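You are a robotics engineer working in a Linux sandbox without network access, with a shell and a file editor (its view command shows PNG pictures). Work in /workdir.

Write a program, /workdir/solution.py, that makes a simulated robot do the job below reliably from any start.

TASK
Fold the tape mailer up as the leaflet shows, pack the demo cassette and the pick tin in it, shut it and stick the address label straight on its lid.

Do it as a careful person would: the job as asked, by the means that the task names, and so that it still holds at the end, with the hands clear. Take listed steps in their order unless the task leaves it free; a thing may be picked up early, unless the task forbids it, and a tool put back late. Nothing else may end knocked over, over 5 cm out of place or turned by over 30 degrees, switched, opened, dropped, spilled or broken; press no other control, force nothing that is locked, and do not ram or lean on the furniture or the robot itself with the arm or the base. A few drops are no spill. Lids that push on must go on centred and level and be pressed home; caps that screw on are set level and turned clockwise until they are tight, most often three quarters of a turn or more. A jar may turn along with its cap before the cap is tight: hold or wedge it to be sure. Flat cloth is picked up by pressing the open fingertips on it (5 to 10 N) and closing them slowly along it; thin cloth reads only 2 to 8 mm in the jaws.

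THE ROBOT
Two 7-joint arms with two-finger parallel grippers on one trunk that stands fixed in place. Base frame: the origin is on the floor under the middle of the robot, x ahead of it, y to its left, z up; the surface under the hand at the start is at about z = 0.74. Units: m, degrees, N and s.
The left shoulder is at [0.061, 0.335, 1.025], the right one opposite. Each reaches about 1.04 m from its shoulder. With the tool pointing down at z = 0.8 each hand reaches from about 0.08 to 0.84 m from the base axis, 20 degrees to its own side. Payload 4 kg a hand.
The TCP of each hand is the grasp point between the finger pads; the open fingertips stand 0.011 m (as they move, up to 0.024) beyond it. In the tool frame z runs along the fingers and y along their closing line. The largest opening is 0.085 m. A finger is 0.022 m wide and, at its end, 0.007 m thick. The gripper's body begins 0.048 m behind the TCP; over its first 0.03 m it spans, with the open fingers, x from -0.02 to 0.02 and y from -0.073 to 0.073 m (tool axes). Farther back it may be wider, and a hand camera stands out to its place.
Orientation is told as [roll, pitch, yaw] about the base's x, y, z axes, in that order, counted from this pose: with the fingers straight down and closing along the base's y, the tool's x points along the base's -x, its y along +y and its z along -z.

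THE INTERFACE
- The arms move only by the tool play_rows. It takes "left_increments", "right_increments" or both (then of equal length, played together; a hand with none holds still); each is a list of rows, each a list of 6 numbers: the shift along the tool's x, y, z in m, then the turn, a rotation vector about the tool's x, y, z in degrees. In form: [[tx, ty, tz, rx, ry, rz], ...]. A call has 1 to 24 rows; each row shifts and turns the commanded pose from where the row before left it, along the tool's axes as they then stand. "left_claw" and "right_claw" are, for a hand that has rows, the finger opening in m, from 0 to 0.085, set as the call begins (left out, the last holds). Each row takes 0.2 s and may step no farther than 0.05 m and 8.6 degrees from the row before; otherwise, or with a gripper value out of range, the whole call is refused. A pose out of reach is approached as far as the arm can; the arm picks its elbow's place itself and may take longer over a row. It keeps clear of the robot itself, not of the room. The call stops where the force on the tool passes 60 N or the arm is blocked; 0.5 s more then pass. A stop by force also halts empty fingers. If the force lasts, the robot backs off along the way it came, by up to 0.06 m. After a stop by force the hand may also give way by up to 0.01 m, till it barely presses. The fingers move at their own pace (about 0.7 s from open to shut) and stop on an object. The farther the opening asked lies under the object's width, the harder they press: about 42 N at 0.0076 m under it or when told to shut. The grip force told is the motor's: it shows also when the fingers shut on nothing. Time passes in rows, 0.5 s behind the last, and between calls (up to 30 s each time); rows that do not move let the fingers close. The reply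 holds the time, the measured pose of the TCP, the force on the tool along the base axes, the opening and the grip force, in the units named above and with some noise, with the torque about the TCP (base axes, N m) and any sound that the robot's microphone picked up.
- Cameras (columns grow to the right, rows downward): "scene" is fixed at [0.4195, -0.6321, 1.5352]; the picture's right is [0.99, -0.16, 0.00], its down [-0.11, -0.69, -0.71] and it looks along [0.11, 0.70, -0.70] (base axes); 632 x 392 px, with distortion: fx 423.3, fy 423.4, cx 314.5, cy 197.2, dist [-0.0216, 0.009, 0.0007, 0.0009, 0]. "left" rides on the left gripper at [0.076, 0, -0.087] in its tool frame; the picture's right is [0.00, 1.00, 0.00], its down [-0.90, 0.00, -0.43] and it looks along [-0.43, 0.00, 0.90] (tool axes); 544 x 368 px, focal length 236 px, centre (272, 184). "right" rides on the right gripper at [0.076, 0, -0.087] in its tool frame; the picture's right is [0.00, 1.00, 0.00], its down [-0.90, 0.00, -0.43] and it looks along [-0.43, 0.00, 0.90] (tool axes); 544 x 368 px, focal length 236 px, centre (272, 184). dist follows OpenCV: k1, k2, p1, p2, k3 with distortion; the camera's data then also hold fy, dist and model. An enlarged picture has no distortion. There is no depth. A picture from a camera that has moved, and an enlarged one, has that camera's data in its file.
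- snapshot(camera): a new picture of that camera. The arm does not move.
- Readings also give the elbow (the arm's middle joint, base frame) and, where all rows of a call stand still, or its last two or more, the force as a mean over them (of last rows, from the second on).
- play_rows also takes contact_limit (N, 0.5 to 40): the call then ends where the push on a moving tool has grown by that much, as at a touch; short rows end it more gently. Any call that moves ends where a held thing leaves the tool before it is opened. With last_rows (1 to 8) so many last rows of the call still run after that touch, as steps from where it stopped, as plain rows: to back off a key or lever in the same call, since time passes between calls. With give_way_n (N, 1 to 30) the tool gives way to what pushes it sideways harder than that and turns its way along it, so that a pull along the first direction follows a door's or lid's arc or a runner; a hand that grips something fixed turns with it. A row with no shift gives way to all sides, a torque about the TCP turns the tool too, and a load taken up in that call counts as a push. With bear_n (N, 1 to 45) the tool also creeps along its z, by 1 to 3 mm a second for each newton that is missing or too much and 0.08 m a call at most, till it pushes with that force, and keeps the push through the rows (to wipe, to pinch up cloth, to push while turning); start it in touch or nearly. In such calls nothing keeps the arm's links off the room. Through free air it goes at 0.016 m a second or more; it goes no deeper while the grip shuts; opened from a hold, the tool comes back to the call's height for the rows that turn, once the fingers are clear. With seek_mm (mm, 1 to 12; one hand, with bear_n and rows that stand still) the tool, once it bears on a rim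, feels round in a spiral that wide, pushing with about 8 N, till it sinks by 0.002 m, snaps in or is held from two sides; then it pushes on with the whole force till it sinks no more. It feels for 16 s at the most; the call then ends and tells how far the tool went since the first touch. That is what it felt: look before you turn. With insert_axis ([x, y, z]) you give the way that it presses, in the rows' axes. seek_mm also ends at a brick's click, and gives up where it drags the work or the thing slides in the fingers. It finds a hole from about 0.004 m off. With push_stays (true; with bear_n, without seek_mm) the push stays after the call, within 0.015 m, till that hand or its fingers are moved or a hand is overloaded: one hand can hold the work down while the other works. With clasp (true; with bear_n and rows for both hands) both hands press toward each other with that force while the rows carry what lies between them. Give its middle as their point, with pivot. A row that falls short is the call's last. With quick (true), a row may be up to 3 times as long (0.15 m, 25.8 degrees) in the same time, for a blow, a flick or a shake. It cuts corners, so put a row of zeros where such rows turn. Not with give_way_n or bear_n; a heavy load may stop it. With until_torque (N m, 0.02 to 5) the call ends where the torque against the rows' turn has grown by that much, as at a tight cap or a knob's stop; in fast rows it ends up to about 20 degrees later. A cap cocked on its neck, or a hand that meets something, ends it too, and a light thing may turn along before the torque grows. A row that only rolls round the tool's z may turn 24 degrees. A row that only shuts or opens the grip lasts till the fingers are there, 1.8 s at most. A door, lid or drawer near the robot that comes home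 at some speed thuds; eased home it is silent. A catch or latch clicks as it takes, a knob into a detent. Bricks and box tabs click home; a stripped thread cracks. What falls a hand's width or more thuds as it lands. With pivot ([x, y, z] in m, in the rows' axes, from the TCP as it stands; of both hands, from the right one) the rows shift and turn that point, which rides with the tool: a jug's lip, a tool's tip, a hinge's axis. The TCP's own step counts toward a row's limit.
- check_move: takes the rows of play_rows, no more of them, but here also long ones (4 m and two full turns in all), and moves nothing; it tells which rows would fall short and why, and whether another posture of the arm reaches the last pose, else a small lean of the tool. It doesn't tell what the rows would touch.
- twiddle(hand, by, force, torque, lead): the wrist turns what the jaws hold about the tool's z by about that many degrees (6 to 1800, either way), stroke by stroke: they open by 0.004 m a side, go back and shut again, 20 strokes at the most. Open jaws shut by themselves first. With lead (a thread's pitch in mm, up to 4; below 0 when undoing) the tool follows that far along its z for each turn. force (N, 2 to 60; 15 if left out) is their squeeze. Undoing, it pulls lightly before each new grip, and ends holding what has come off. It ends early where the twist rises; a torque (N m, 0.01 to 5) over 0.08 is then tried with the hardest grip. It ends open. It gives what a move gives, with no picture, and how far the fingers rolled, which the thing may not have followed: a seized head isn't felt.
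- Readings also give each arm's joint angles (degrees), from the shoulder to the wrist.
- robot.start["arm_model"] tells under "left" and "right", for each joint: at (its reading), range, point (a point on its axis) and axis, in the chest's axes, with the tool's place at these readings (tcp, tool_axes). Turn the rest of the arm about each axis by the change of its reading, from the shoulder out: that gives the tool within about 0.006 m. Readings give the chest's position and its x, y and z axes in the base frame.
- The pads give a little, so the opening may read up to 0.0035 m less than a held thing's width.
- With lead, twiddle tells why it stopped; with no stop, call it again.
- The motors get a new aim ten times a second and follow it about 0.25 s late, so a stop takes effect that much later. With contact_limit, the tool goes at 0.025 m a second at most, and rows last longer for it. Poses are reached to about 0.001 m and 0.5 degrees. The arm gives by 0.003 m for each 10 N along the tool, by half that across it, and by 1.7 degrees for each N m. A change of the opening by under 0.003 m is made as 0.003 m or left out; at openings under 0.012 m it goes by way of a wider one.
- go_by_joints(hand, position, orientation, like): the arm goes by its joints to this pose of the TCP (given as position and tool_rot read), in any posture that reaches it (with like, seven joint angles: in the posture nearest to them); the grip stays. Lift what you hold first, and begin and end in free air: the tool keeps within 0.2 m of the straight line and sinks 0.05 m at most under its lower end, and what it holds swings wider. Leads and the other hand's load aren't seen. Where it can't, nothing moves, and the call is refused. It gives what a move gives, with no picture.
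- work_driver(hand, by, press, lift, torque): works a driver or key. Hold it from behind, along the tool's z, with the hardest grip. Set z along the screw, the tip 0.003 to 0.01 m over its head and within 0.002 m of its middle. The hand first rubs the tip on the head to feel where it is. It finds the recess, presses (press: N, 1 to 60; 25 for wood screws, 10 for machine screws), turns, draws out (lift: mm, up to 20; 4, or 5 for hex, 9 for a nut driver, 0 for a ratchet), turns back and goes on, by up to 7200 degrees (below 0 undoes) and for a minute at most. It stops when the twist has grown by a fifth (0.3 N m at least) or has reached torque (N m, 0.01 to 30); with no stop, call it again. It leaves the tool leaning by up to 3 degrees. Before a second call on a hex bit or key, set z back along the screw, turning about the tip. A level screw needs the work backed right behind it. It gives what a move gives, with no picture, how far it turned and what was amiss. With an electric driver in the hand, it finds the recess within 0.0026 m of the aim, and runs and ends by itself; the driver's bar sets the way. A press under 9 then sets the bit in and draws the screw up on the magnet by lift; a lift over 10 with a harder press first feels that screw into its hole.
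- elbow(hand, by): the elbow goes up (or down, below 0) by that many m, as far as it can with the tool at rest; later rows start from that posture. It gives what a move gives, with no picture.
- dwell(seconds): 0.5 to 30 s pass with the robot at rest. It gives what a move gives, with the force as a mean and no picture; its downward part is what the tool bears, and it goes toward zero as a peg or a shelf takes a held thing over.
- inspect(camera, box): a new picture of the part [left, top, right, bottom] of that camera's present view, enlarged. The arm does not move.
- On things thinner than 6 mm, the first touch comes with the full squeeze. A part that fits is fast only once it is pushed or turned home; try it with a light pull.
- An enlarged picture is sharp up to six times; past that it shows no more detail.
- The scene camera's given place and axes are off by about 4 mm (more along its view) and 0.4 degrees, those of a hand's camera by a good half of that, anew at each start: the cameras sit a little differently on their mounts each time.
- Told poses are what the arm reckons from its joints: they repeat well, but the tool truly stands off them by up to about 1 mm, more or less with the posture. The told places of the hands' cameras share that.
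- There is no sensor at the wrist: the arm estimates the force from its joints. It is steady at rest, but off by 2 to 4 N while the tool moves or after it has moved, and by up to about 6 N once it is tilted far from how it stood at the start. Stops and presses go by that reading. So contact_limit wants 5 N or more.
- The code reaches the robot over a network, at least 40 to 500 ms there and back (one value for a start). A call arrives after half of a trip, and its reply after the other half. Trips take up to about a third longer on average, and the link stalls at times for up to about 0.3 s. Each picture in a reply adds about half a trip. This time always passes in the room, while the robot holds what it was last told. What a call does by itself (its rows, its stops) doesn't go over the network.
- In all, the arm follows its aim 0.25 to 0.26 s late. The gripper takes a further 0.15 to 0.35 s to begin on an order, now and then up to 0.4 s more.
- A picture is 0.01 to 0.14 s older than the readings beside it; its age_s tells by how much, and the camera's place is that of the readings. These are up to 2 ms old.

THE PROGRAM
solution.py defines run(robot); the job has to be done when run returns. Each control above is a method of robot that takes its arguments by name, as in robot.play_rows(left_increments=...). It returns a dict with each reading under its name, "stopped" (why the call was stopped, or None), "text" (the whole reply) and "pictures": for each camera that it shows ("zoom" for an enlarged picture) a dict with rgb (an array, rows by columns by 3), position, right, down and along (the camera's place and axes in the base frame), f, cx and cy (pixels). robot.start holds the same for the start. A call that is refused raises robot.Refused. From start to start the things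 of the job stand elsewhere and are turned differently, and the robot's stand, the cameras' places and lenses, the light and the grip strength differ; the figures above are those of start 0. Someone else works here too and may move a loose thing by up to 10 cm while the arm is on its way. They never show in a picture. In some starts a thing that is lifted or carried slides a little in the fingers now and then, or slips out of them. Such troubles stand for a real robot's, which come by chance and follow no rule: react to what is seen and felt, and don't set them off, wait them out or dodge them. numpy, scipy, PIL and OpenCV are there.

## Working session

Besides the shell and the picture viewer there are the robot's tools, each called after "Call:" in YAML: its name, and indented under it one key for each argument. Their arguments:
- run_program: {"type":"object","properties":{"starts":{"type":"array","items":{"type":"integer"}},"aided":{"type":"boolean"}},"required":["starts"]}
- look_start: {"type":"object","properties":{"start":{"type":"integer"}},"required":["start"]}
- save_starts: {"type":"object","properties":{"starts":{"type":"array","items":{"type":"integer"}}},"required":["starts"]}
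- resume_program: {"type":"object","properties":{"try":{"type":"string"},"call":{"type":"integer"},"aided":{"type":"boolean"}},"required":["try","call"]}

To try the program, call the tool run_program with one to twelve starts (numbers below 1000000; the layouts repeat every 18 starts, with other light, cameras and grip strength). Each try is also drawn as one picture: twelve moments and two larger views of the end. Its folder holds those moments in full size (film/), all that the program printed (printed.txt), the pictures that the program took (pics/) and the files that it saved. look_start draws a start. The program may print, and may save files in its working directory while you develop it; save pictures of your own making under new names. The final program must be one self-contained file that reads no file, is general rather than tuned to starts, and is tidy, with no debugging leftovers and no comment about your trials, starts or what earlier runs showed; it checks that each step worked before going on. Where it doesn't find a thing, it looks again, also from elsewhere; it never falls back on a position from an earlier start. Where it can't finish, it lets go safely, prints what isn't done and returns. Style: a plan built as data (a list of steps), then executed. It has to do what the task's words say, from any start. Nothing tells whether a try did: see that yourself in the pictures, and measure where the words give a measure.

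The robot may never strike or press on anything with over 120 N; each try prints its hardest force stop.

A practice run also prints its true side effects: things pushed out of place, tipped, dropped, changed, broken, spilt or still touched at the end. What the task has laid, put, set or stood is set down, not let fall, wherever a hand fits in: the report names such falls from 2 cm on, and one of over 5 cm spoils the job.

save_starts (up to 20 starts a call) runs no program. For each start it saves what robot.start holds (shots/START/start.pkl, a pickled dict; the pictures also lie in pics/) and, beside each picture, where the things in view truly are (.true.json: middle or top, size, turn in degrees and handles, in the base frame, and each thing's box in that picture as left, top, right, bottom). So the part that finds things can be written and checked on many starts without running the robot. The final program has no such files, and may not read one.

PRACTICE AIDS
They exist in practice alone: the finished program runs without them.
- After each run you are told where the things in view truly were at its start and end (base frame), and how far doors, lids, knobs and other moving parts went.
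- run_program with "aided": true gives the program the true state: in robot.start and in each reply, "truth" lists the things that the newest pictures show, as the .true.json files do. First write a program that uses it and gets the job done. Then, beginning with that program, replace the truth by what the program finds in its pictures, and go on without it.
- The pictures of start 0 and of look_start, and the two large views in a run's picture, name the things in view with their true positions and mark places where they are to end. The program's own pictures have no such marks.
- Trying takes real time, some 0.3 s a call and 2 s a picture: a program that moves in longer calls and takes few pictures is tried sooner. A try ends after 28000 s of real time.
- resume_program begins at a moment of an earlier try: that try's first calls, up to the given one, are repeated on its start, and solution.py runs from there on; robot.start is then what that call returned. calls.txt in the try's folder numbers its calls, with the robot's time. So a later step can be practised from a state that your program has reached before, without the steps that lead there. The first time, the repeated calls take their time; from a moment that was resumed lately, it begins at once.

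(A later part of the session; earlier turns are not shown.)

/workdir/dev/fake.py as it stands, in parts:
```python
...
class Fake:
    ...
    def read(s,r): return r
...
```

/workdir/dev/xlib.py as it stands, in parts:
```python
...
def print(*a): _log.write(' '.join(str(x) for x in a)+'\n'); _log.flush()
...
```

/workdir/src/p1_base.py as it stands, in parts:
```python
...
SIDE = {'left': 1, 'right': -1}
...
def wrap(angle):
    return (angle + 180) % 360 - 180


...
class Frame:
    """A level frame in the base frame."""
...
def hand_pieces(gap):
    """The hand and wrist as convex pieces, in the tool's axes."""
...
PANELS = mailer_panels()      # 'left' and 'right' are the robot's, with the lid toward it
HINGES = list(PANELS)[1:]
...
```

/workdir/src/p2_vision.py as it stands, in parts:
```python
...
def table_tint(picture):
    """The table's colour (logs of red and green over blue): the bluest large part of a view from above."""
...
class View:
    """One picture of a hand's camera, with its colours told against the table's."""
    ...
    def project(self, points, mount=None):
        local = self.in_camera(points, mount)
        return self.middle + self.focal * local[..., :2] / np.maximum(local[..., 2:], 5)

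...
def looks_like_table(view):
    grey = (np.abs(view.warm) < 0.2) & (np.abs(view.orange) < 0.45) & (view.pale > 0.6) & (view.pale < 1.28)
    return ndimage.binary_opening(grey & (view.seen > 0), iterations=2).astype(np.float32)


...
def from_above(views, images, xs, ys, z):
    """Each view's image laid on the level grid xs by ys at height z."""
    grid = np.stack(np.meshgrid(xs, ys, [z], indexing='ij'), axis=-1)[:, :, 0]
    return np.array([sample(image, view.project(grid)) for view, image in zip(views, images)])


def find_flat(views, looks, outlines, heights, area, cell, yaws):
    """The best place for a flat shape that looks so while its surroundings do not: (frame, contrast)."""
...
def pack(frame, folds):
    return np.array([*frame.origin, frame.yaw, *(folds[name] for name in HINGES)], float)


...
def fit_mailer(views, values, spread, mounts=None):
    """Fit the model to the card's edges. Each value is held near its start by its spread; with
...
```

Call:
run_program:
  starts: [0,1,2,3,4,5,6,7,8]
  aided: true

```text
start 0: the program ran to its end; ended at 15 s after 12 calls; force stops 0; side effects: none; picture: runs/071_start0/film.png
truly, at the start (base frame, m): tape mailer middle [0.487, 0.148, 0.741], turned -158.0 degrees; demo cassette middle [0.633, 0.389, 0.786], turned -42.0 degrees; tape mailer inside top [0.488, 0.145, 0.743], turned -158.0 degrees; pick tin middle [0.587, 0.337, 0.76], turned -42.0 degrees; address label middle [0.499, -0.251, 0.816], turned -122.0 degrees; tape mailer right lid wing middle [0.458, -0.027, 0.741], turned to 0.0 degrees (shut 90.0, open 0.0); tape mailer right back ear middle [0.421, 0.041, 0.741], turned to 0.0 degrees (shut 90.0, open 0.0); tape mailer lid middle [0.543, 0.008, 0.741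], turned to -0.0 degrees (shut 90.0, open 0.0); tape mailer back wall middle [0.515, 0.077, 0.741], turned to -0.0 degrees (shut 90.0, open 0.0); tape mailer tuck flap middle [0.57, -0.058, 0.741], turned to -0.0 degrees (shut 90.0, open 0.0); order board middle [0.613, 0.367, 0.751], turned -42.0 degrees; red synthesizer lead middle [0.696, 0.565, 0.75]; tape mailer right outer wall middle [0.384, 0.107, 0.741], turned to -0.0 degrees (shut 90.0, open 0.0); tape mailer right wall top middle [0.355, 0.095, 0.741], turned to -0.0 degrees (shut 90.0, open 0.0); tape mailer right inner wall middle [0.327, 0.084, 0.741], turned to -0.0 degrees (shut 90.0, open 0.0); yellow synthesizer lead middle [0.697, 0.623, 0.75]
truly, at the end (base frame, m): tape mailer middle [0.487, 0.148, 0.741], turned -158.0 degrees; demo cassette middle [0.633, 0.389, 0.786], turned -42.0 degrees; tape mailer inside top [0.488, 0.145, 0.743], turned -158.0 degrees; pick tin middle [0.587, 0.337, 0.76], turned -42.0 degrees; address label middle [0.499, -0.251, 0.816], turned -122.0 degrees; tape mailer right back ear middle [0.421, 0.041, 0.741], turned to 0.0 degrees (shut 90.0, open 0.0); tape mailer right lid wing middle [0.458, -0.027, 0.741], turned to 0.0 degrees (shut 90.0, open 0.0); tape mailer front wall middle [0.458, 0.219, 0.741], turned to 0.0 degrees (shut 90.0, open 0.0); tape mailer right wall top middle [0.355, 0.095, 0.741], turned to -0.0 degrees (shut 90.0, open 0.0); tape mailer right inner wall middle [0.327, 0.084, 0.741], turned to -0.0 degrees (shut 90.0, open 0.0); tape mailer right outer wall middle [0.384, 0.107, 0.741], turned to -0.0 degrees (shut 90.0, open 0.0); tape mailer right front ear middle [0.365, 0.18, 0.741], turned to -0.0 degrees (shut 90.0, open 0.0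); tape mailer lid middle [0.543, 0.008, 0.741], turned to -0.0 degrees (shut 90.0, open 0.0); tape mailer back wall middle [0.515, 0.077, 0.741], turned to -0.0 degrees (shut 90.0, open 0.0); tape mailer left front ear middle [0.552, 0.256, 0.741], turned to -0.0 degrees (shut 90.0, open 0.0); tape mailer tuck flap middle [0.57, -0.058, 0.741], turned to -0.0 degrees (shut 90.0, open 0.0)
truly, parts that move: tape mailer right lid wing turns from 90 (shut) to 0 (open) degrees: 0 at the start, 0 to 0 on the way, 0 at the end; tape mailer right back ear turns from 90 (shut) to 0 (open) degrees: 0 at the start, 0 to 0 on the way, 0 at the end; tape mailer lid turns from 90 (shut) to 0 (open) degrees: -0 at the start, -0 to -0 on the way, -0 at the end; tape mailer back wall turns from 90 (shut) to 0 (open) degrees: -0 at the start, -0 to -0 on the way, -0 at the end; tape mailer tuck flap turns from 90 (shut) to 0 (open) degrees: -0 at the start, -0 to -0 on the way, -0 at the end; tape mailer right outer wall turns from 90 (shut) to 0 (open) degrees: -0 at the start, -0 to -0 on the way, -0 at the end; tape mailer right wall top turns from 90 (shut) to 0 (open) degrees: -0 at the start, -0 to -0 on the way, -0 at the end; tape mailer right inner wall turns from 90 (shut) to 0 (open) degrees: -0 at the start, -0 to -0 on the way, -0 at the end

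start 1: the program ran to its end; ended at 11 s after 12 calls; force stops 0; side effects: none; picture: runs/071_start1/film.png
truly, at the start (base frame, m): tape mailer middle [0.566, -0.045, 0.741], turned 131.0 degrees; demo cassette middle [0.509, 0.263, 0.786], turned 40.0 degrees; tape mailer inside top [0.563, -0.048, 0.743], turned 131.0 degrees; pick tin middle [0.554, 0.209, 0.76], turned 40.0 degrees; address label middle [0.529, -0.319, 0.816], turned -116.0 degrees; tape mailer left lid wing middle [0.513, -0.214, 0.741], turned to 0.0 degrees (shut 90.0, open 0.0); label feeder middle [0.579, -0.343, 0.777], turned -116.0 degrees; tape mailer tuck flap middle [0.399, -0.192, 0.741], turned to -0.0 degrees (shut 90.0, open 0.0); tape mailer lid middle [0.452, -0.145, 0.741], turned to -0.0 degrees (shut 90.0, open 0.0); tape mailer left back ear middle [0.576, -0.171, 0.741], turned to 0.0 degrees (shut 90.0, open 0.0); tape mailer back wall middle [0.509, -0.096, 0.741], turned to -0.0 degrees (shut 90.0, open 0.0); tape mailer left outer wall middle [0.639, -0.129, 0.741], turned to -0.0 degrees (shut 90.0, open 0.0); tape mailer right lid wing middle [0.392, -0.076, 0.741], turned to 0.0 degrees (shut 90.0, open 0.0); tape mailer left wall top middle [0.66, -0.152, 0.741], turned to -0.0 degrees (shut 90.0, open 0.0); tape mailer left inner wall middle [0.679, -0.175, 0.741], turned to -0.0 degrees (shut 90.0, open 0.0); order board middle [0.528, 0.24, 0.751], turned 40.0 degrees
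truly, at the end (base frame, m): tape mailer middle [0.566, -0.045, 0.741], turned 131.0 degrees; demo cassette middle [0.509, 0.263, 0.786], turned 40.0 degrees; tape mailer inside top [0.563, -0.048, 0.743], turned 131.0 degrees; pick tin middle [0.554, 0.209, 0.76], turned 40.0 degrees; address label middle [0.529, -0.319, 0.816], turned -116.0 degrees; tape mailer right inner wall middle [0.453, 0.084, 0.741], turned to -0.0 degrees (shut 90.0, open 0.0); tape mailer left lid wing middle [0.513, -0.214, 0.741], turned to 0.0 degrees (shut 90.0, open 0.0); tape mailer right wall top middle [0.473, 0.062, 0.741], turned to -0.0 degrees (shut 90.0, open 0.0); tape mailer lid middle [0.452, -0.145, 0.741], turned to -0.0 degrees (shut 90.0, open 0.0); tape mailer right outer wall middle [0.493, 0.038, 0.741], turned to -0.0 degrees (shut 90.0, open 0.0); tape mailer tuck flap middle [0.399, -0.192, 0.741], turned to -0.0 degrees (shut 90.0, open 0.0); tape mailer right front ear middle [0.556, 0.08, 0.741], turned to -0.0 degrees (shut 90.0, open 0.0); tape mailer left back ear middle [0.576, -0.171, 0.741], turned to 0.0 degrees (shut 90.0, open 0.0); tape mailer back wall middle [0.509, -0.096, 0.741], turned to -0.0 degrees (shut 90.0, open 0.0); order board middle [0.528, 0.24, 0.751], turned 40.0 degrees; label feeder middle [0.579, -0.343, 0.777], turned -116.0 degrees
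truly, parts that move: tape mailer left lid wing turns from 90 (shut) to 0 (open) degrees: 0 at the start, 0 to 0 on the way, 0 at the end; tape mailer tuck flap turns from 90 (shut) to 0 (open) degrees: -0 at the start, -0 to -0 on the way, -0 at the end; tape mailer lid turns from 90 (shut) to 0 (open) degrees: -0 at the start, -0 to -0 on the way, -0 at the end; tape mailer left back ear turns from 90 (shut) to 0 (open) degrees: 0 at the start, 0 to 0 on the way, 0 at the end; tape mailer back wall turns from 90 (shut) to 0 (open) degrees: -0 at the start, -0 to -0 on the way, -0 at the end; tape mailer left outer wall turns from 90 (shut) to 0 (open) degrees: -0 at the start, -0 to -0 on the way, -0 at the end; tape mailer right lid wing turns from 90 (shut) to 0 (open) degrees: 0 at the start, 0 to 0 on the way, 0 at the end; tape mailer left wall top turns from 90 (shut) to 0 (open) degrees: -0 at the start, -0 to -0 on the way, -0 at the end

start 2: the program ran to its end; ended at 13 s after 12 calls; force stops 0; side effects: none; picture: runs/071_start2/film.png
truly, at the start (base frame, m): tape mailer middle [0.471, 0.202, 0.742], turned -119.0 degrees; demo cassette middle [0.554, 0.484, 0.786], turned -57.0 degrees; tape mailer inside top [0.475, 0.2, 0.743], turned -119.0 degrees; pick tin middle [0.496, 0.445, 0.76], turned -57.0 degrees; address label middle [0.497, -0.214, 0.816], turned -98.0 degrees; tape mailer right inner wall middle [0.388, 0.052, 0.742], turned to -0.0 degrees (shut 90.0, open 0.0); tape mailer right wall top middle [0.403, 0.078, 0.742], turned to -0.0 degrees (shut 90.0, open 0.0); order board middle [0.529, 0.467, 0.752], turned -57.0 degrees; tape mailer right outer wall middle [0.418, 0.105, 0.742], turned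 to -0.0 degrees (shut 90.0, open 0.0); tape mailer right back ear middle [0.488, 0.077, 0.742], turned to -0.0 degrees (shut 90.0, open 0.0); tape mailer right front ear middle [0.357, 0.15, 0.742], turned to 0.0 degrees (shut 90.0, open 0.0); tape mailer left front ear middle [0.455, 0.327, 0.742], turned to -0.0 degrees (shut 90.0, open 0.0); tape mailer right lid wing middle [0.559, 0.048, 0.742], turned to 0.0 degrees (shut 90.0, open 0.0); tape mailer left inner wall middle [0.555, 0.352, 0.741], turned to -0.0 degrees (shut 90.0, open 0.0); tape mailer left wall top middle [0.54, 0.326, 0.742], turned to -0.0 degrees (shut 90.0, open 0.0); tape mailer back wall middle [0.538, 0.165, 0.742], turned to -0.0 degrees (shut 90.0, open 0.0)
truly, at the end (base frame, m): tape mailer middle [0.471, 0.202, 0.742], turned -119.0 degrees; demo cassette middle [0.554, 0.484, 0.786], turned -57.0 degrees; tape mailer inside top [0.475, 0.2, 0.743], turned -119.0 degrees; pick tin middle [0.496, 0.445, 0.76], turned -57.0 degrees; address label middle [0.497, -0.214, 0.816], turned -98.0 degrees; tape mailer right inner wall middle [0.388, 0.052, 0.742], turned to -0.0 degrees (shut 90.0, open 0.0); tape mailer right wall top middle [0.403, 0.078, 0.742], turned to -0.0 degrees (shut 90.0, open 0.0); tape mailer right outer wall middle [0.418, 0.105, 0.742], turned to -0.0 degrees (shut 90.0, open 0.0); tape mailer left front ear middle [0.455, 0.327, 0.742], turned to -0.0 degrees (shut 90.0, open 0.0); tape mailer right front ear middle [0.357, 0.15, 0.742], turned to 0.0 degrees (shut 90.0, open 0.0); tape mailer right back ear middle [0.488, 0.077, 0.742], turned to -0.0 degrees (shut 90.0, open 0.0); tape mailer front wall middle [0.405, 0.239, 0.742], turned to 0.0 degrees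 (shut 90.0, open 0.0); tape mailer left outer wall middle [0.525, 0.299, 0.742], turned to 0.0 degrees (shut 90.0, open 0.0); tape mailer left wall top middle [0.54, 0.326, 0.742], turned to -0.0 degrees (shut 90.0, open 0.0); tape mailer left inner wall middle [0.555, 0.352, 0.741], turned to -0.0 degrees (shut 90.0, open 0.0); order board middle [0.529, 0.467, 0.752], turned -57.0 degrees
truly, parts that move: tape mailer right inner wall turns from 90 (shut) to 0 (open) degrees: -0 at the start, -0 to -0 on the way, -0 at the end; tape mailer right wall top turns from 90 (shut) to 0 (open) degrees: -0 at the start, -0 to -0 on the way, -0 at the end; tape mailer right outer wall turns from 90 (shut) to 0 (open) degrees: -0 at the start, -0 to -0 on the way, -0 at the end; tape mailer right back ear turns from 90 (shut) to 0 (open) degrees: -0 at the start, -0 to -0 on the way, -0 at the end; tape mailer right front ear turns from 90 (shut) to 0 (open) degrees: 0 at the start, 0 to 0 on the way, 0 at the end; tape mailer left front ear turns from 90 (shut) to 0 (open) degrees: -0 at the start, -0 to -0 on the way, -0 at the end; tape mailer right lid wing turns from 90 (shut) to 0 (open) degrees: 0 at the start, 0 to 0 on the way, 0 at the end; tape mailer left inner wall turns from 90 (shut) to 0 (open) degrees: -0 at the start, -0 to -0 on the way, -0 at the end

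start 3: the program ran to its end; ended at 13 s after 12 calls; force stops 0; side effects: none; picture: runs/071_start3/film.png
truly, at the start (base frame, m): tape mailer middle [0.459, -0.061, 0.741], turned -2.0 degrees; demo cassette middle [0.539, 0.252, 0.786], turned 178.0 degrees; tape mailer inside top [0.459, -0.057, 0.743], turned -2.0 degrees; pick tin middle [0.541, 0.322, 0.76], turned 178.0 degrees; address label middle [0.496, -0.426, 0.816], turned -84.0 degrees; tape mailer right front ear middle [0.557, -0.139, 0.741], turned to -0.0 degrees (shut 90.0, open 0.0); tape mailer front wall middle [0.456, -0.137, 0.741], turned to 0.0 degrees (shut 90.0, open 0.0); tape mailer right outer wall middle [0.57, -0.065, 0.741], turned to -0.0 degrees (shut 90.0, open 0.0); tape mailer tuck flap middle [0.466, 0.161, 0.741], turned to -0.0 degrees (shut 90.0, open 0.0); tape mailer right wall top middle [0.601, -0.066, 0.741], turned to -0.0 degrees (shut 90.0, open 0.0); tape mailer lid middle [0.464, 0.09, 0.741], turned to -0.0 degrees (shut 90.0, open 0.0); tape mailer left front ear middle [0.355, -0.133, 0.741], turned to -0.0 degrees (shut 90.0, open 0.0); tape mailer left lid wing middle [0.372, 0.093, 0.741], turned to 0.0 degrees (shut 90.0, open 0.0); tape mailer right inner wall middle [0.631, -0.067, 0.741], turned to -0.0 degrees (shut 90.0, open 0.0); label feeder middle [0.551, -0.42, 0.777], turned -84.0 degrees; order board middle [0.54, 0.282, 0.751], turned 178.0 degrees
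truly, at the end (base frame, m): tape mailer middle [0.459, -0.061, 0.741], turned -2.0 degrees; demo cassette middle [0.539, 0.252, 0.786], turned 178.0 degrees; tape mailer inside top [0.459, -0.057, 0.743], turned -2.0 degrees; pick tin middle [0.541, 0.322, 0.76], turned 178.0 degrees; address label middle [0.496, -0.426, 0.816], turned -84.0 degrees; tape mailer left lid wing middle [0.372, 0.093, 0.741], turned to 0.0 degrees (shut 90.0, open 0.0); tape mailer left back ear middle [0.36, 0.017, 0.741], turned to 0.0 degrees (shut 90.0, open 0.0); tape mailer left front ear middle [0.355, -0.133, 0.741], turned to -0.0 degrees (shut 90.0, open 0.0); tape mailer lid middle [0.464, 0.09, 0.741], turned to -0.0 degrees (shut 90.0, open 0.0); tape mailer tuck flap middle [0.466, 0.161, 0.741], turned to -0.0 degrees (shut 90.0, open 0.0); tape mailer front wall middle [0.456, -0.137, 0.741], turned to 0.0 degrees (shut 90.0, open 0.0); tape mailer back wall middle [0.461, 0.015, 0.741], turned to -0.0 degrees (shut 90.0, open 0.0); tape mailer left outer wall middle [0.348, -0.058, 0.741], turned to -0.0 degrees (shut 90.0, open 0.0); tape mailer left wall top middle [0.317, -0.057, 0.741], turned to -0.0 degrees (shut 90.0, open 0.0); tape mailer left inner wall middle [0.287, -0.056, 0.741], turned to -0.0 degrees (shut 90.0, open 0.0); tape mailer right lid wing middle [0.555, 0.088, 0.741], turned to 0.0 degrees (shut 90.0, open 0.0)
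truly, parts that move: tape mailer right front ear turns from 90 (shut) to 0 (open) degrees: -0 at the start, -0 to -0 on the way, -0 at the end; tape mailer front wall turns from 90 (shut) to 0 (open) degrees: 0 at the start, 0 to 0 on the way, 0 at the end; tape mailer right outer wall turns from 90 (shut) to 0 (open) degrees: -0 at the start, -0 to -0 on the way, -0 at the end; tape mailer tuck flap turns from 90 (shut) to 0 (open) degrees: -0 at the start, -0 to -0 on the way, -0 at the end; tape mailer right wall top turns from 90 (shut) to 0 (open) degrees: -0 at the start, -0 to -0 on the way, -0 at the end; tape mailer lid turns from 90 (shut) to 0 (open) degrees: -0 at the start, -0 to -0 on the way, -0 at the end; tape mailer left front ear turns from 90 (shut) to 0 (open) degrees: -0 at the start, -0 to -0 on the way, -0 at the end; tape mailer left lid wing turns from 90 (shut) to 0 (open) degrees: 0 at the start, 0 to 0 on the way, 0 at the end

start 4: the program ran to its end; ended at 16 s after 12 calls; force stops 0; side effects: none; picture: runs/071_start4/film.png
truly, at the start (base frame, m): tape mailer middle [0.48, -0.055, 0.741], turned -170.0 degrees; demo cassette middle [0.425, 0.204, 0.786], turned 134.0 degrees; tape mailer inside top [0.481, -0.059, 0.743], turned -170.0 degrees; pick tin middle [0.476, 0.252, 0.76], turned 134.0 degrees; address label middle [0.495, -0.438, 0.816], turned -86.0 degrees; order board middle [0.447, 0.224, 0.751], turned 134.0 degrees; tape mailer tuck flap middle [0.518, -0.274, 0.741], turned to -0.0 degrees (shut 90.0, open 0.0); tape mailer lid middle [0.506, -0.204, 0.741], turned to -0.0 degrees (shut 90.0, open 0.0); tape mailer right lid wing middle [0.415, -0.22, 0.741], turned to 0.0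 degrees (shut 90.0, open 0.0); label feeder middle [0.549, -0.434, 0.777], turned -86.0 degrees; tape mailer back wall middle [0.493, -0.131, 0.741], turned to -0.0 degrees (shut 90.0, open 0.0); tape mailer left lid wing middle [0.596, -0.189, 0.741], turned to 0.0 degrees (shut 90.0, open 0.0); tape mailer right back ear middle [0.393, -0.146, 0.741], turned to 0.0 degrees (shut 90.0, open 0.0); tape mailer left front ear middle [0.567, 0.036, 0.741], turned to -0.0 degrees (shut 90.0, open 0.0); tape mailer front wall middle [0.467, 0.02, 0.741], turned to 0.0 degrees (shut 90.0, open 0.0); tape mailer left back ear middle [0.592, -0.112, 0.741], turned to 0.0 degrees (shut 90.0, open 0.0)
truly, at the end (base frame, m): tape mailer middle [0.48, -0.055, 0.741], turned -170.0 degrees; demo cassette middle [0.425, 0.204, 0.786], turned 134.0 degrees; tape mailer inside top [0.481, -0.059, 0.743], turned -170.0 degrees; pick tin middle [0.476, 0.252, 0.76], turned 134.0 degrees; address label middle [0.495, -0.438, 0.816], turned -86.0 degrees; tape mailer right lid wing middle [0.415, -0.22, 0.741], turned to 0.0 degrees (shut 90.0, open 0.0); tape mailer right back ear middle [0.393, -0.146, 0.741], turned to 0.0 degrees (shut 90.0, open 0.0); tape mailer right front ear middle [0.368, 0.002, 0.741], turned to -0.0 degrees (shut 90.0, open 0.0); tape mailer lid middle [0.506, -0.204, 0.741], turned to -0.0 degrees (shut 90.0, open 0.0); tape mailer front wall middle [0.467, 0.02, 0.741], turned to 0.0 degrees (shut 90.0, open 0.0); order board middle [0.447, 0.224, 0.751], turned 134.0 degrees; tape mailer back wall middle [0.493, -0.131, 0.741], turned to -0.0 degrees (shut 90.0, open 0.0); tape mailer tuck flap middle [0.518, -0.274, 0.741], turned to -0.0 degrees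 (shut 90.0, open 0.0); tape mailer right outer wall middle [0.371, -0.074, 0.741], turned to -0.0 degrees (shut 90.0, open 0.0); tape mailer right wall top middle [0.34, -0.079, 0.741], turned to -0.0 degrees (shut 90.0, open 0.0); tape mailer right inner wall middle [0.311, -0.085, 0.741], turned to -0.0 degrees (shut 90.0, open 0.0)
truly, parts that move: tape mailer tuck flap turns from 90 (shut) to 0 (open) degrees: -0 at the start, -0 to -0 on the way, -0 at the end; tape mailer lid turns from 90 (shut) to 0 (open) degrees: -0 at the start, -0 to -0 on the way, -0 at the end; tape mailer right lid wing turns from 90 (shut) to 0 (open) degrees: 0 at the start, 0 to 0 on the way, 0 at the end; tape mailer back wall turns from 90 (shut) to 0 (open) degrees: -0 at the start, -0 to -0 on the way, -0 at the end; tape mailer left lid wing turns from 90 (shut) to 0 (open) degrees: 0 at the start, 0 to 0 on the way, 0 at the end; tape mailer right back ear turns from 90 (shut) to 0 (open) degrees: 0 at the start, 0 to 0 on the way, 0 at the end; tape mailer left front ear turns from 90 (shut) to 0 (open) degrees: -0 at the start, -0 to -0 on the way, -0 at the end; tape mailer front wall turns from 90 (shut) to 0 (open) degrees: 0 at the start, 0 to 0 on the way, 0 at the end

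start 5: the program ran to its end; ended at 15 s after 12 calls; force stops 0; side effects: none; picture: runs/071_start5/film.png
truly, at the start (base frame, m): tape mailer middle [0.489, 0.198, 0.741], turned -128.0 degrees; demo cassette middle [0.524, 0.427, 0.786], turned -116.0 degrees; tape mailer inside top [0.492, 0.196, 0.743], turned -128.0 degrees; pick tin middle [0.461, 0.457, 0.76], turned -116.0 degrees; address label middle [0.522, -0.27, 0.816], turned -59.0 degrees; order board middle [0.497, 0.44, 0.751], turned -116.0 degrees; tape mailer left front ear middle [0.493, 0.324, 0.741], turned to -0.0 degrees (shut 90.0, open 0.0); tape mailer right inner wall middle [0.383, 0.063, 0.741], turned to -0.0 degrees (shut 90.0, open 0.0); tape mailer left inner wall middle [0.596, 0.333, 0.741], turned to -0.0 degrees (shut 90.0, open 0.0); tape mailer left wall top middle [0.577, 0.31, 0.741], turned to -0.0 degrees (shut 90.0, open 0.0); tape mailer right wall top middle [0.401, 0.087, 0.741], turned to -0.0 degrees (shut 90.0, open 0.0); tape mailer left outer wall middle [0.558, 0.285, 0.741], turned to -0.0 degrees (shut 90.0, open 0.0); tape mailer front wall middle [0.429, 0.245, 0.741], turned to 0.0 degrees (shut 90.0, open 0.0); tape mailer right outer wall middle [0.42, 0.111, 0.741], turned to -0.0 degrees (shut 90.0, open 0.0); tape mailer right back ear middle [0.485, 0.072, 0.741], turned to 0.0 degrees (shut 90.0, open 0.0); tape mailer right front ear middle [0.368, 0.165, 0.741], turned to -0.0 degrees (shut 90.0, open 0.0)
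truly, at the end (base frame, m): tape mailer middle [0.489, 0.198, 0.741], turned -128.0 degrees; demo cassette middle [0.524, 0.427, 0.786], turned -116.0 degrees; tape mailer inside top [0.492, 0.196, 0.743], turned -128.0 degrees; pick tin middle [0.461, 0.457, 0.76], turned -116.0 degrees; address label middle [0.522, -0.27, 0.816], turned -59.0 degrees; tape mailer right inner wall middle [0.383, 0.063, 0.741], turned to -0.0 degrees (shut 90.0, open 0.0); tape mailer right wall top middle [0.401, 0.087, 0.741], turned to -0.0 degrees (shut 90.0, open 0.0); tape mailer right outer wall middle [0.42, 0.111, 0.741], turned to -0.0 degrees (shut 90.0, open 0.0); tape mailer right back ear middle [0.485, 0.072, 0.741], turned to 0.0 degrees (shut 90.0, open 0.0); tape mailer left front ear middle [0.493, 0.324, 0.741], turned to -0.0 degrees (shut 90.0, open 0.0); order board middle [0.497, 0.44, 0.751], turned -116.0 degrees; tape mailer front wall middle [0.429, 0.245, 0.741], turned to 0.0 degrees (shut 90.0, open 0.0); tape mailer right front ear middle [0.368, 0.165, 0.741], turned to -0.0 degrees (shut 90.0, open 0.0); tape mailer right lid wing middle [0.551, 0.032, 0.741], turned to 0.0 degrees (shut 90.0, open 0.0); tape mailer left outer wall middle [0.558, 0.285, 0.741], turned to -0.0 degrees (shut 90.0, open 0.0); tape mailer left wall top middle [0.577, 0.31, 0.741], turned to -0.0 degrees (shut 90.0, open 0.0)
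truly, parts that move: tape mailer left front ear turns from 90 (shut) to 0 (open) degrees: -0 at the start, -0 to -0 on the way, -0 at the end; tape mailer right inner wall turns from 90 (shut) to 0 (open) degrees: -0 at the start, -0 to -0 on the way, -0 at the end; tape mailer left inner wall turns from 90 (shut) to 0 (open) degrees: -0 at the start, -0 to -0 on the way, -0 at the end; tape mailer left wall top turns from 90 (shut) to 0 (open) degrees: -0 at the start, -0 to -0 on the way, -0 at the end; tape mailer right wall top turns from 90 (shut) to 0 (open) degrees: -0 at the start, -0 to -0 on the way, -0 at the end; tape mailer left outer wall turns from 90 (shut) to 0 (open) degrees: -0 at the start, -0 to -0 on the way, -0 at the end; tape mailer front wall turns from 90 (shut) to 0 (open) degrees: 0 at the start, 0 to 0 on the way, 0 at the end; tape mailer right outer wall turns from 90 (shut) to 0 (open) degrees: -0 at the start, -0 to -0 on the way, -0 at the end

start 6: the program ran to its end; ended at 15 s after 12 calls; force stops 0; side effects: none; picture: runs/071_start6/film.png
truly, at the start (base frame, m): tape mailer middle [0.624, 0.094, 0.742], turned -90.0 degrees; demo cassette middle [0.581, 0.36, 0.786], turned -95.0 degrees; tape mailer inside top [0.628, 0.094, 0.743], turned -90.0 degrees; pick tin middle [0.512, 0.366, 0.76], turned -95.0 degrees; address label middle [0.582, -0.218, 0.816], turned -81.0 degrees; label feeder middle [0.636, -0.209, 0.777], turned -81.0 degrees; tape mailer right inner wall middle [0.622, -0.078, 0.742], turned to 0.0 degrees (shut 90.0, open 0.0); tape mailer right front ear middle [0.548, -0.006, 0.742], turned to 0.0 degrees (shut 90.0, open 0.0); tape mailer right wall top middle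 [0.622, -0.048, 0.742], turned to -0.0 degrees (shut 90.0, open 0.0); tape mailer right outer wall middle [0.623, -0.017, 0.742], turned to -0.0 degrees (shut 90.0, open 0.0); order board middle [0.552, 0.363, 0.752], turned -95.0 degrees; tape mailer left front ear middle [0.549, 0.196, 0.742], turned to -0.0 degrees (shut 90.0, open 0.0); tape mailer left inner wall middle [0.625, 0.266, 0.742], turned to 0.0 degrees (shut 90.0, open 0.0); tape mailer left wall top middle [0.625, 0.236, 0.742], turned to -0.0 degrees (shut 90.0, open 0.0); tape mailer left outer wall middle [0.625, 0.205, 0.742], turned to -0.0 degrees (shut 90.0, open 0.0); tape mailer right back ear middle [0.698, -0.007, 0.742], turned to -0.0 degrees (shut 90.0, open 0.0)
truly, at the end (base frame, m): tape mailer middle [0.624, 0.094, 0.742], turned -90.0 degrees; demo cassette middle [0.581, 0.36, 0.786], turned -95.0 degrees; tape mailer inside top [0.628, 0.094, 0.743], turned -90.0 degrees; pick tin middle [0.512, 0.366, 0.76], turned -95.0 degrees; address label middle [0.582, -0.218, 0.816], turned -81.0 degrees; tape mailer right front ear middle [0.548, -0.006, 0.742], turned to 0.0 degrees (shut 90.0, open 0.0); tape mailer left front ear middle [0.549, 0.196, 0.742], turned to -0.0 degrees (shut 90.0, open 0.0); tape mailer right inner wall middle [0.622, -0.078, 0.742], turned to 0.0 degrees (shut 90.0, open 0.0); tape mailer right wall top middle [0.622, -0.048, 0.742], turned to -0.0 degrees (shut 90.0, open 0.0); tape mailer left inner wall middle [0.625, 0.266, 0.742], turned to 0.0 degrees (shut 90.0, open 0.0); tape mailer left wall top middle [0.625, 0.236, 0.742], turned to -0.0 degrees (shut 90.0, open 0.0); order board middle [0.552, 0.363, 0.752], turned -95.0 degrees; tape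 mailer right outer wall middle [0.623, -0.017, 0.742], turned to -0.0 degrees (shut 90.0, open 0.0); tape mailer left outer wall middle [0.625, 0.205, 0.742], turned to -0.0 degrees (shut 90.0, open 0.0); label feeder middle [0.636, -0.209, 0.777], turned -81.0 degrees; tape mailer front wall middle [0.547, 0.095, 0.742], turned to -0.0 degrees (shut 90.0, open 0.0)
truly, parts that move: tape mailer right inner wall turns from 90 (shut) to 0 (open) degrees: 0 at the start, 0 to 0 on the way, 0 at the end; tape mailer right front ear turns from 90 (shut) to 0 (open) degrees: 0 at the start, 0 to 0 on the way, 0 at the end; tape mailer right wall top turns from 90 (shut) to 0 (open) degrees: -0 at the start, -0 to -0 on the way, -0 at the end; tape mailer right outer wall turns from 90 (shut) to 0 (open) degrees: -0 at the start, -0 to -0 on the way, -0 at the end; tape mailer left front ear turns from 90 (shut) to 0 (open) degrees: -0 at the start, -0 to -0 on the way, -0 at the end; tape mailer left inner wall turns from 90 (shut) to 0 (open) degrees: 0 at the start, 0 to 0 on the way, 0 at the end; tape mailer left wall top turns from 90 (shut) to 0 (open) degrees: -0 at the start, -0 to -0 on the way, -0 at the end; tape mailer left outer wall turns from 90 (shut) to 0 (open) degrees: -0 at the start, -0 to -0 on the way, -0 at the end

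start 7: the program ran to its end; ended at 11 s after 12 calls; force stops 0; side effects: none; picture: runs/071_start7/film.png
truly, at the start (base frame, m): tape mailer middle [0.492, 0.166, 0.742], turned -120.0 degrees; demo cassette middle [0.459, 0.407, 0.786], turned 100.0 degrees; tape mailer inside top [0.495, 0.164, 0.743], turned -120.0 degrees; pick tin middle [0.528, 0.419, 0.76], turned 100.0 degrees; address label middle [0.499, -0.192, 0.816], turned -114.0 degrees; tape mailer right inner wall middle [0.406, 0.017, 0.742], turned to -0.0 degrees (shut 90.0, open 0.0); tape mailer right wall top middle [0.421, 0.043, 0.742], turned to -0.0 degrees (shut 90.0, open 0.0); tape mailer right outer wall middle [0.436, 0.069, 0.742], turned to -0.0 degrees (shut 90.0, open 0.0); tape mailer right front ear middle [0.376, 0.116, 0.742], turned to 0.0 degrees (shut 90.0, open 0.0); tape mailer right back ear middle [0.506, 0.04, 0.742], turned to -0.0 degrees (shut 90.0, open 0.0); order board middle [0.488, 0.412, 0.752], turned 100.0 degrees; tape mailer right lid wing middle [0.577, 0.01, 0.742], turned to -0.0 degrees (shut 90.0, open 0.0); label feeder middle [0.549, -0.215, 0.777], turned -114.0 degrees; tape mailer left front ear middle [0.478, 0.291, 0.742], turned to -0.0 degrees (shut 90.0, open 0.0); tape mailer left inner wall middle [0.578, 0.314, 0.742], turned to -0.0 degrees (shut 90.0, open 0.0); tape mailer front wall middle [0.426, 0.204, 0.742], turned to 0.0 degrees (shut 90.0, open 0.0)
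truly, at the end (base frame, m): tape mailer middle [0.492, 0.166, 0.742], turned -120.0 degrees; demo cassette middle [0.459, 0.407, 0.786], turned 100.0 degrees; tape mailer inside top [0.495, 0.164, 0.743], turned -120.0 degrees; pick tin middle [0.528, 0.419, 0.76], turned 100.0 degrees; address label middle [0.499, -0.192, 0.816], turned -114.0 degrees; tape mailer right inner wall middle [0.406, 0.017, 0.742], turned to -0.0 degrees (shut 90.0, open 0.0); tape mailer right wall top middle [0.421, 0.043, 0.742], turned to -0.0 degrees (shut 90.0, open 0.0); tape mailer right outer wall middle [0.436, 0.069, 0.742], turned to -0.0 degrees (shut 90.0, open 0.0); tape mailer left front ear middle [0.478, 0.291, 0.742], turned to -0.0 degrees (shut 90.0, open 0.0); tape mailer right back ear middle [0.506, 0.04, 0.742], turned to -0.0 degrees (shut 90.0, open 0.0); order board middle [0.488, 0.412, 0.752], turned 100.0 degrees; tape mailer right front ear middle [0.376, 0.116, 0.742], turned to 0.0 degrees (shut 90.0, open 0.0); tape mailer front wall middle [0.426, 0.204, 0.742], turned to 0.0 degrees (shut 90.0, open 0.0); tape mailer left outer wall middle [0.548, 0.262, 0.742], turned to -0.0 degrees (shut 90.0, open 0.0); tape mailer left wall top middle [0.563, 0.288, 0.742], turned to -0.0 degrees (shut 90.0, open 0.0); tape mailer right lid wing middle [0.577, 0.01, 0.742], turned to -0.0 degrees (shut 90.0, open 0.0)
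truly, parts that move: tape mailer right inner wall turns from 90 (shut) to 0 (open) degrees: -0 at the start, -0 to -0 on the way, -0 at the end; tape mailer right wall top turns from 90 (shut) to 0 (open) degrees: -0 at the start, -0 to -0 on the way, -0 at the end; tape mailer right outer wall turns from 90 (shut) to 0 (open) degrees: -0 at the start, -0 to -0 on the way, -0 at the end; tape mailer right front ear turns from 90 (shut) to 0 (open) degrees: 0 at the start, 0 to 0 on the way, 0 at the end; tape mailer right back ear turns from 90 (shut) to 0 (open) degrees: -0 at the start, -0 to -0 on the way, -0 at the end; tape mailer right lid wing turns from 90 (shut) to 0 (open) degrees: -0 at the start, -0 to -0 on the way, -0 at the end; tape mailer left front ear turns from 90 (shut) to 0 (open) degrees: -0 at the start, -0 to -0 on the way, -0 at the end; tape mailer left inner wall turns from 90 (shut) to 0 (open) degrees: -0 at the start, -0 to -0 on the way, -0 at the end

start 8: the program ran to its end; ended at 14 s after 12 calls; force stops 0; side effects: none; picture: runs/071_start8/film.png
truly, at the start (base frame, m): tape mailer middle [0.634, -0.029, 0.741], turned -89.0 degrees; demo cassette middle [0.735, 0.334, 0.786], turned 46.0 degrees; tape mailer inside top [0.638, -0.029, 0.743], turned -89.0 degrees; pick tin middle [0.785, 0.284, 0.76], turned 46.0 degrees; address label middle [0.589, -0.359, 0.816], turned -82.0 degrees; tape mailer right front ear middle [0.561, -0.131, 0.741], turned to -0.0 degrees (shut 90.0, open 0.0); tape mailer front wall middle [0.558, -0.03, 0.741], turned to 0.0 degrees (shut 90.0, open 0.0); tape mailer right wall top middle [0.636, -0.171, 0.741], turned to -0.0 degrees (shut 90.0, open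 0.0); tape mailer right outer wall middle [0.636, -0.14, 0.741], turned to -0.0 degrees (shut 90.0, open 0.0); tape mailer right inner wall middle [0.637, -0.201, 0.741], turned to -0.0 degrees (shut 90.0, open 0.0); label feeder middle [0.644, -0.351, 0.777], turned -82.0 degrees; tape mailer left front ear middle [0.558, 0.071, 0.741], turned to -0.0 degrees (shut 90.0, open 0.0); tape mailer right back ear middle [0.711, -0.129, 0.741], turned to 0.0 degrees (shut 90.0, open 0.0)
truly, at the end (base frame, m): tape mailer middle [0.634, -0.029, 0.741], turned -89.0 degrees; demo cassette middle [0.735, 0.334, 0.786], turned 46.0 degrees; tape mailer inside top [0.638, -0.029, 0.743], turned -89.0 degrees; pick tin middle [0.785, 0.284, 0.76], turned 46.0 degrees; address label middle [0.589, -0.359, 0.816], turned -82.0 degrees; tape mailer left front ear middle [0.558, 0.071, 0.741], turned to -0.0 degrees (shut 90.0, open 0.0); tape mailer right front ear middle [0.561, -0.131, 0.741], turned to -0.0 degrees (shut 90.0, open 0.0); tape mailer left inner wall middle [0.632, 0.143, 0.741], turned to -0.0 degrees (shut 90.0, open 0.0); tape mailer left wall top middle [0.632, 0.113, 0.741], turned to -0.0 degrees (shut 90.0, open 0.0); tape mailer right inner wall middle [0.637, -0.201, 0.741], turned to -0.0 degrees (shut 90.0, open 0.0); tape mailer right wall top middle [0.636, -0.171, 0.741], turned to -0.0 degrees (shut 90.0, open 0.0); tape mailer left outer wall middle [0.633, 0.082, 0.741], turned to -0.0 degrees (shut 90.0, open 0.0); tape mailer right outer wall middle [0.636, -0.14, 0.741], turned to -0.0 degrees (shut 90.0, open 0.0); label feeder middle [0.644, -0.351, 0.777], turned -82.0 degrees; tape mailer front wall middle [0.558, -0.03, 0.741],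 turned to 0.0 degrees (shut 90.0, open 0.0); tape mailer left back ear middle [0.708, 0.073, 0.741], turned to 0.0 degrees (shut 90.0, open 0.0)
truly, parts that move: tape mailer right front ear turns from 90 (shut) to 0 (open) degrees: -0 at the start, -0 to -0 on the way, -0 at the end; tape mailer front wall turns from 90 (shut) to 0 (open) degrees: 0 at the start, 0 to 0 on the way, 0 at the end; tape mailer right wall top turns from 90 (shut) to 0 (open) degrees: -0 at the start, -0 to -0 on the way, -0 at the end; tape mailer right outer wall turns from 90 (shut) to 0 (open) degrees: -0 at the start, -0 to -0 on the way, -0 at the end; tape mailer right inner wall turns from 90 (shut) to 0 (open) degrees: -0 at the start, -0 to -0 on the way, -0 at the end; tape mailer left front ear turns from 90 (shut) to 0 (open) degrees: -0 at the start, -0 to -0 on the way, -0 at the end; tape mailer right back ear turns from 90 (shut) to 0 (open) degrees: 0 at the start, 0 to 0 on the way, 0 at the end; tape mailer left inner wall turns from 90 (shut) to 0 (open) degrees: -0 at the start, -0 to -0 on the way, -0 at the end
```

```bash
cd /workdir/src; cat > t2.py <<'E'
import pickle,json,time,sys,glob
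exec(open('p1_base.py').read()+open('p2_vision.py').read())
from PIL import Image
np.set_printoptions(precision=2,suppress=True)
def load(i):
    D=pickle.load(open(glob.glob(f'../runs/071_start{i}/survey.pkl')[0],'rb')); th={}
    mounts={h:np.zeros(6) for h in SIDE}; tint={d[1]:table_tint(d[2]) for d in D[:2]}; V=[]
    for tag,h,pic,poses,truth in D:
        pcs=[p@ax.T+at for at,ax in poses.values() for p in hand_pieces(85 if tag=='start' else 0)]
        V.append(View(h,pic,tint[h],mounts[h],pcs))
        for t in truth: th[t['name']]=t
    return D,V,mounts,th
if __name__=='__main__':
  tiles=[]
  for i in range(9):
    D,V,mounts,th=load(i); t0=time.time()
    f,c=find_flat(V[:6],looks_like_card,[p.outline for p in PANELS.values()],[742],((350,800),(-350,450)),5,range(0,360,4))
    v,d,q=fit_mailer(V,pack(Frame(*f.origin[:2],740,f.yaw),dict.fromkeys(HINGES,0)),np.r_[20,20,3,10,[.3]*len(HINGES)],mounts)
    m=th['tape mailer']; print(i,'%.2f'%c,v[:3]-np.r_[np.array(m['centre'][:2])*1000,740],m['foot_top_z'],'%.1f'%wrap(v[3]-m['yaw']),d[:4],'%.2f'%q,mounts['left'],mounts['right'],'%.1fs'%(time.time()-t0))
    xs,ys=np.arange(150,1000,4),np.arange(-620,700,4)
    T=from_above(V,[looks_like_table(v) for v in V],xs,ys,v[2]); S=from_above(V,[v.seen for v in V],xs,ys,v[2]); W=from_above(V,[(v.warm>.5)*v.seen for v in V],xs,ys,v[2])
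    im=np.dstack([W.sum(0)/np.maximum(S.sum(0),1),T.sum(0)/np.maximum(S.sum(0),1),T.max(0)])
    tiles.append((im[::-1,::-1]*255).astype('u1'))
  M=np.vstack([np.hstack(tiles[k:k+3]) for k in(0,3,6)]); Image.fromarray(M).resize((M.shape[1]*3//2,M.shape[0]*3//2)).save('/tmp/a.png')
E
python3 t2.py
```

```text
0 0.89 [-0.6  -0.61  0.27] [0.74, 0.743] -0.1 [0.22 0.19 0.64 0.07] 0.93 [ 0.27 -0.25 -1.66  0.13 -0.06 -0.  ] [-0.56 -0.59  1.62  0.07 -0.19 -0.05] 0.5s
1 0.93 [1.11 1.16 0.87] [0.74, 0.743] 0.3 [0.19 0.19 0.59 0.06] 0.96 [-0.19 -0.64  2.6   0.02  0.18 -0.07] [-2.61 -0.46 -1.9  -0.11  0.22  0.15] 0.5s
2 0.88 [1.26 0.09 0.27] [0.74, 0.743] 0.1 [0.21 0.21 0.67 0.07] 0.90 [ 2.59 -1.12 -3.45 -0.01  0.06 -0.14] [ 0.79  1.62 -2.88 -0.03  0.26 -0.16] 0.5s
3 0.90 [0.19 0.2  0.82] [0.74, 0.743] 0.1 [0.24 0.15 0.56 0.07] 0.94 [ 1.52 -0.69  1.39  0.    0.01  0.06] [-1.39  0.65 -2.79 -0.07 -0.    0.15] 0.5s
4 0.91 [-0.46 -1.    0.47] [0.74, 0.743] -0.2 [0.23 0.17 0.62 0.08] 0.95 [ 0.1   0.02  2.43 -0.08 -0.05  0.06] [ 1.38 -0.07 -2.13 -0.06  0.12  0.3 ] 0.4s
5 0.91 [0.38 0.84 0.01] [0.74, 0.743] -0.3 [0.2  0.2  0.63 0.07] 0.94 [ 0.35 -0.89 -1.66 -0.17  0.1   0.04] [ 0.26 -1.03 -2.92  0.17  0.02 -0.04] 0.5s
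6 0.84 [-0.04  0.4   1.18] [0.74, 0.743] -0.5 [0.19 0.24 0.69 0.07] 0.89 [ 0.63  1.09 -3.21 -0.09  0.05 -0.43] [ 0.3  -0.99  3.06  0.08 -0.13  0.02] 0.4s
7 0.89 [ 0.89  0.75 -0.58] [0.74, 0.743] -0.1 [0.2  0.21 0.66 0.07] 0.92 [-0.93 -0.67 -1.08 -0.26  0.1  -0.3 ] [-0.75 -0.35  6.15 -0.24  0.07  0.04] 0.5s
8 0.91 [-0.16 -0.1   0.07] [0.74, 0.743] -0.2 [0.3  0.32 0.77 0.08] 0.94 [ 1.15 -1.14  0.61 -0.04  0.08  0.09] [ 0.34 -1.72 -1.88 -0.21  0.19  0.01] 0.5s
```

View /tmp/a.png

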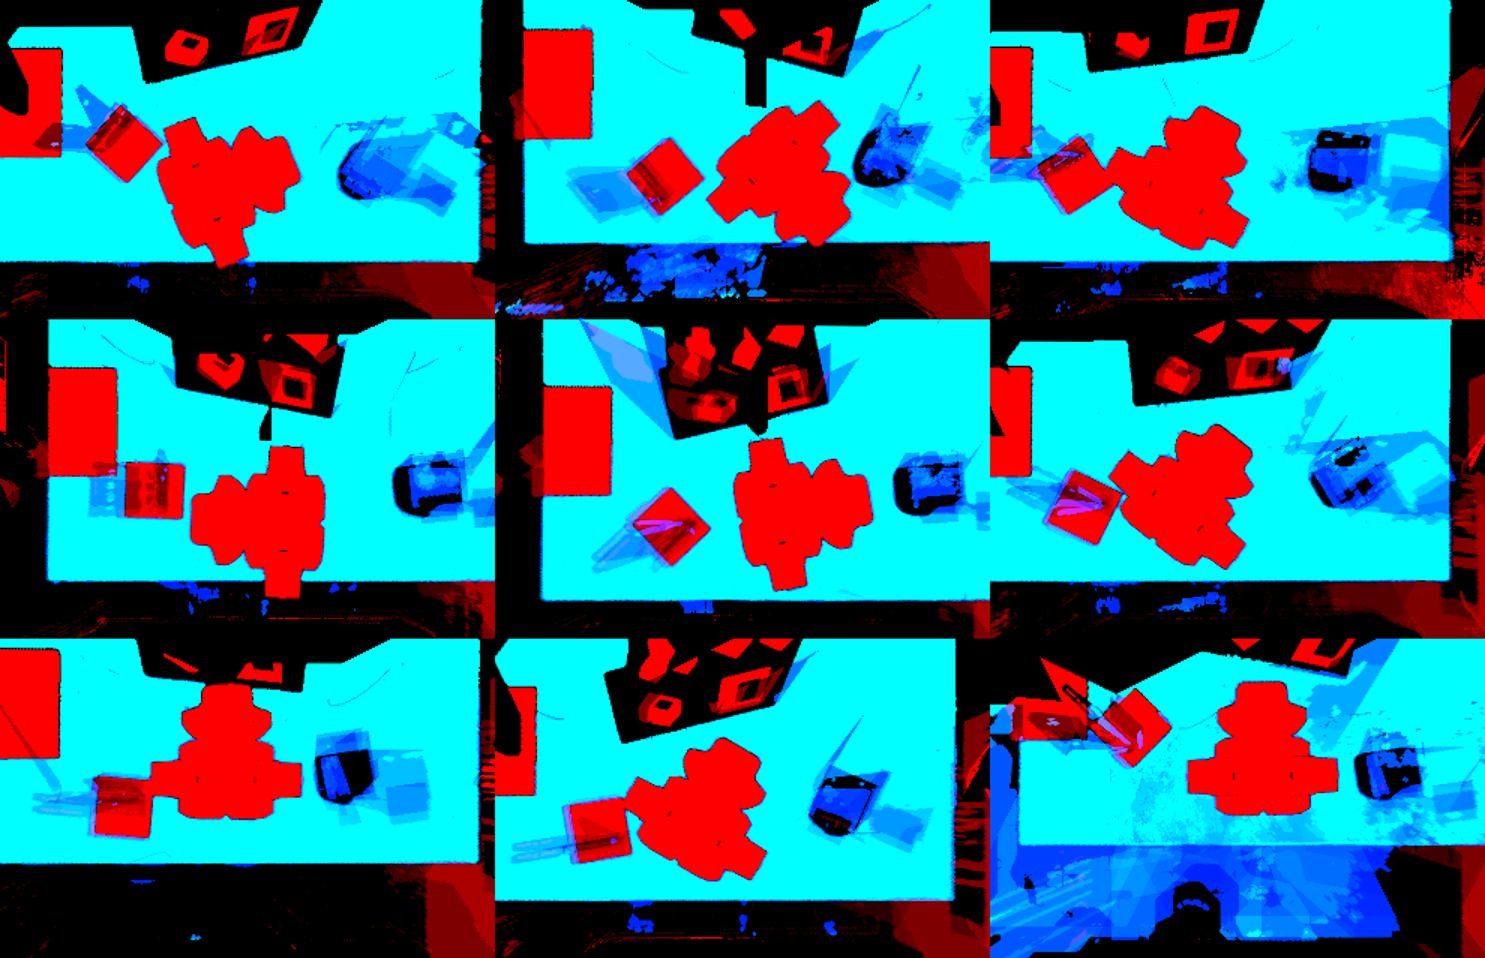

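```bash
cd /workdir/src; cat > t3.py <<'E'
from t2 import *
rows=[]
for i in (0,3,5,7,8):
    D,V,mounts,th=load(i); row=[]
    for n,ks in(('order board',(0,2,4)),('address label',(3,5))):
      c=np.array(th[n]['centre'])*1000+[0,0,30*(n[0]=='o')]
      for k in ks:
        u,v=V[k].project(c); row.append(np.array(Image.fromarray(D[k][2]['rgb']).crop((u-70,v-60,u+70,v+60)).resize((280,240),Image.LANCZOS)))
    rows.append(np.hstack(row))
Image.fromarray(np.vstack(rows)).save('/tmp/a.png')
E
python3 t3.py
```

```text
Traceback (most recent call last):
  File "/workdir/src/t3.py", line 6, in <module>
    c=np.array(th[n]['centre'])*1000+[0,0,30*(n[0]=='o')]
               ~~^^^
KeyError: 'order board'
```

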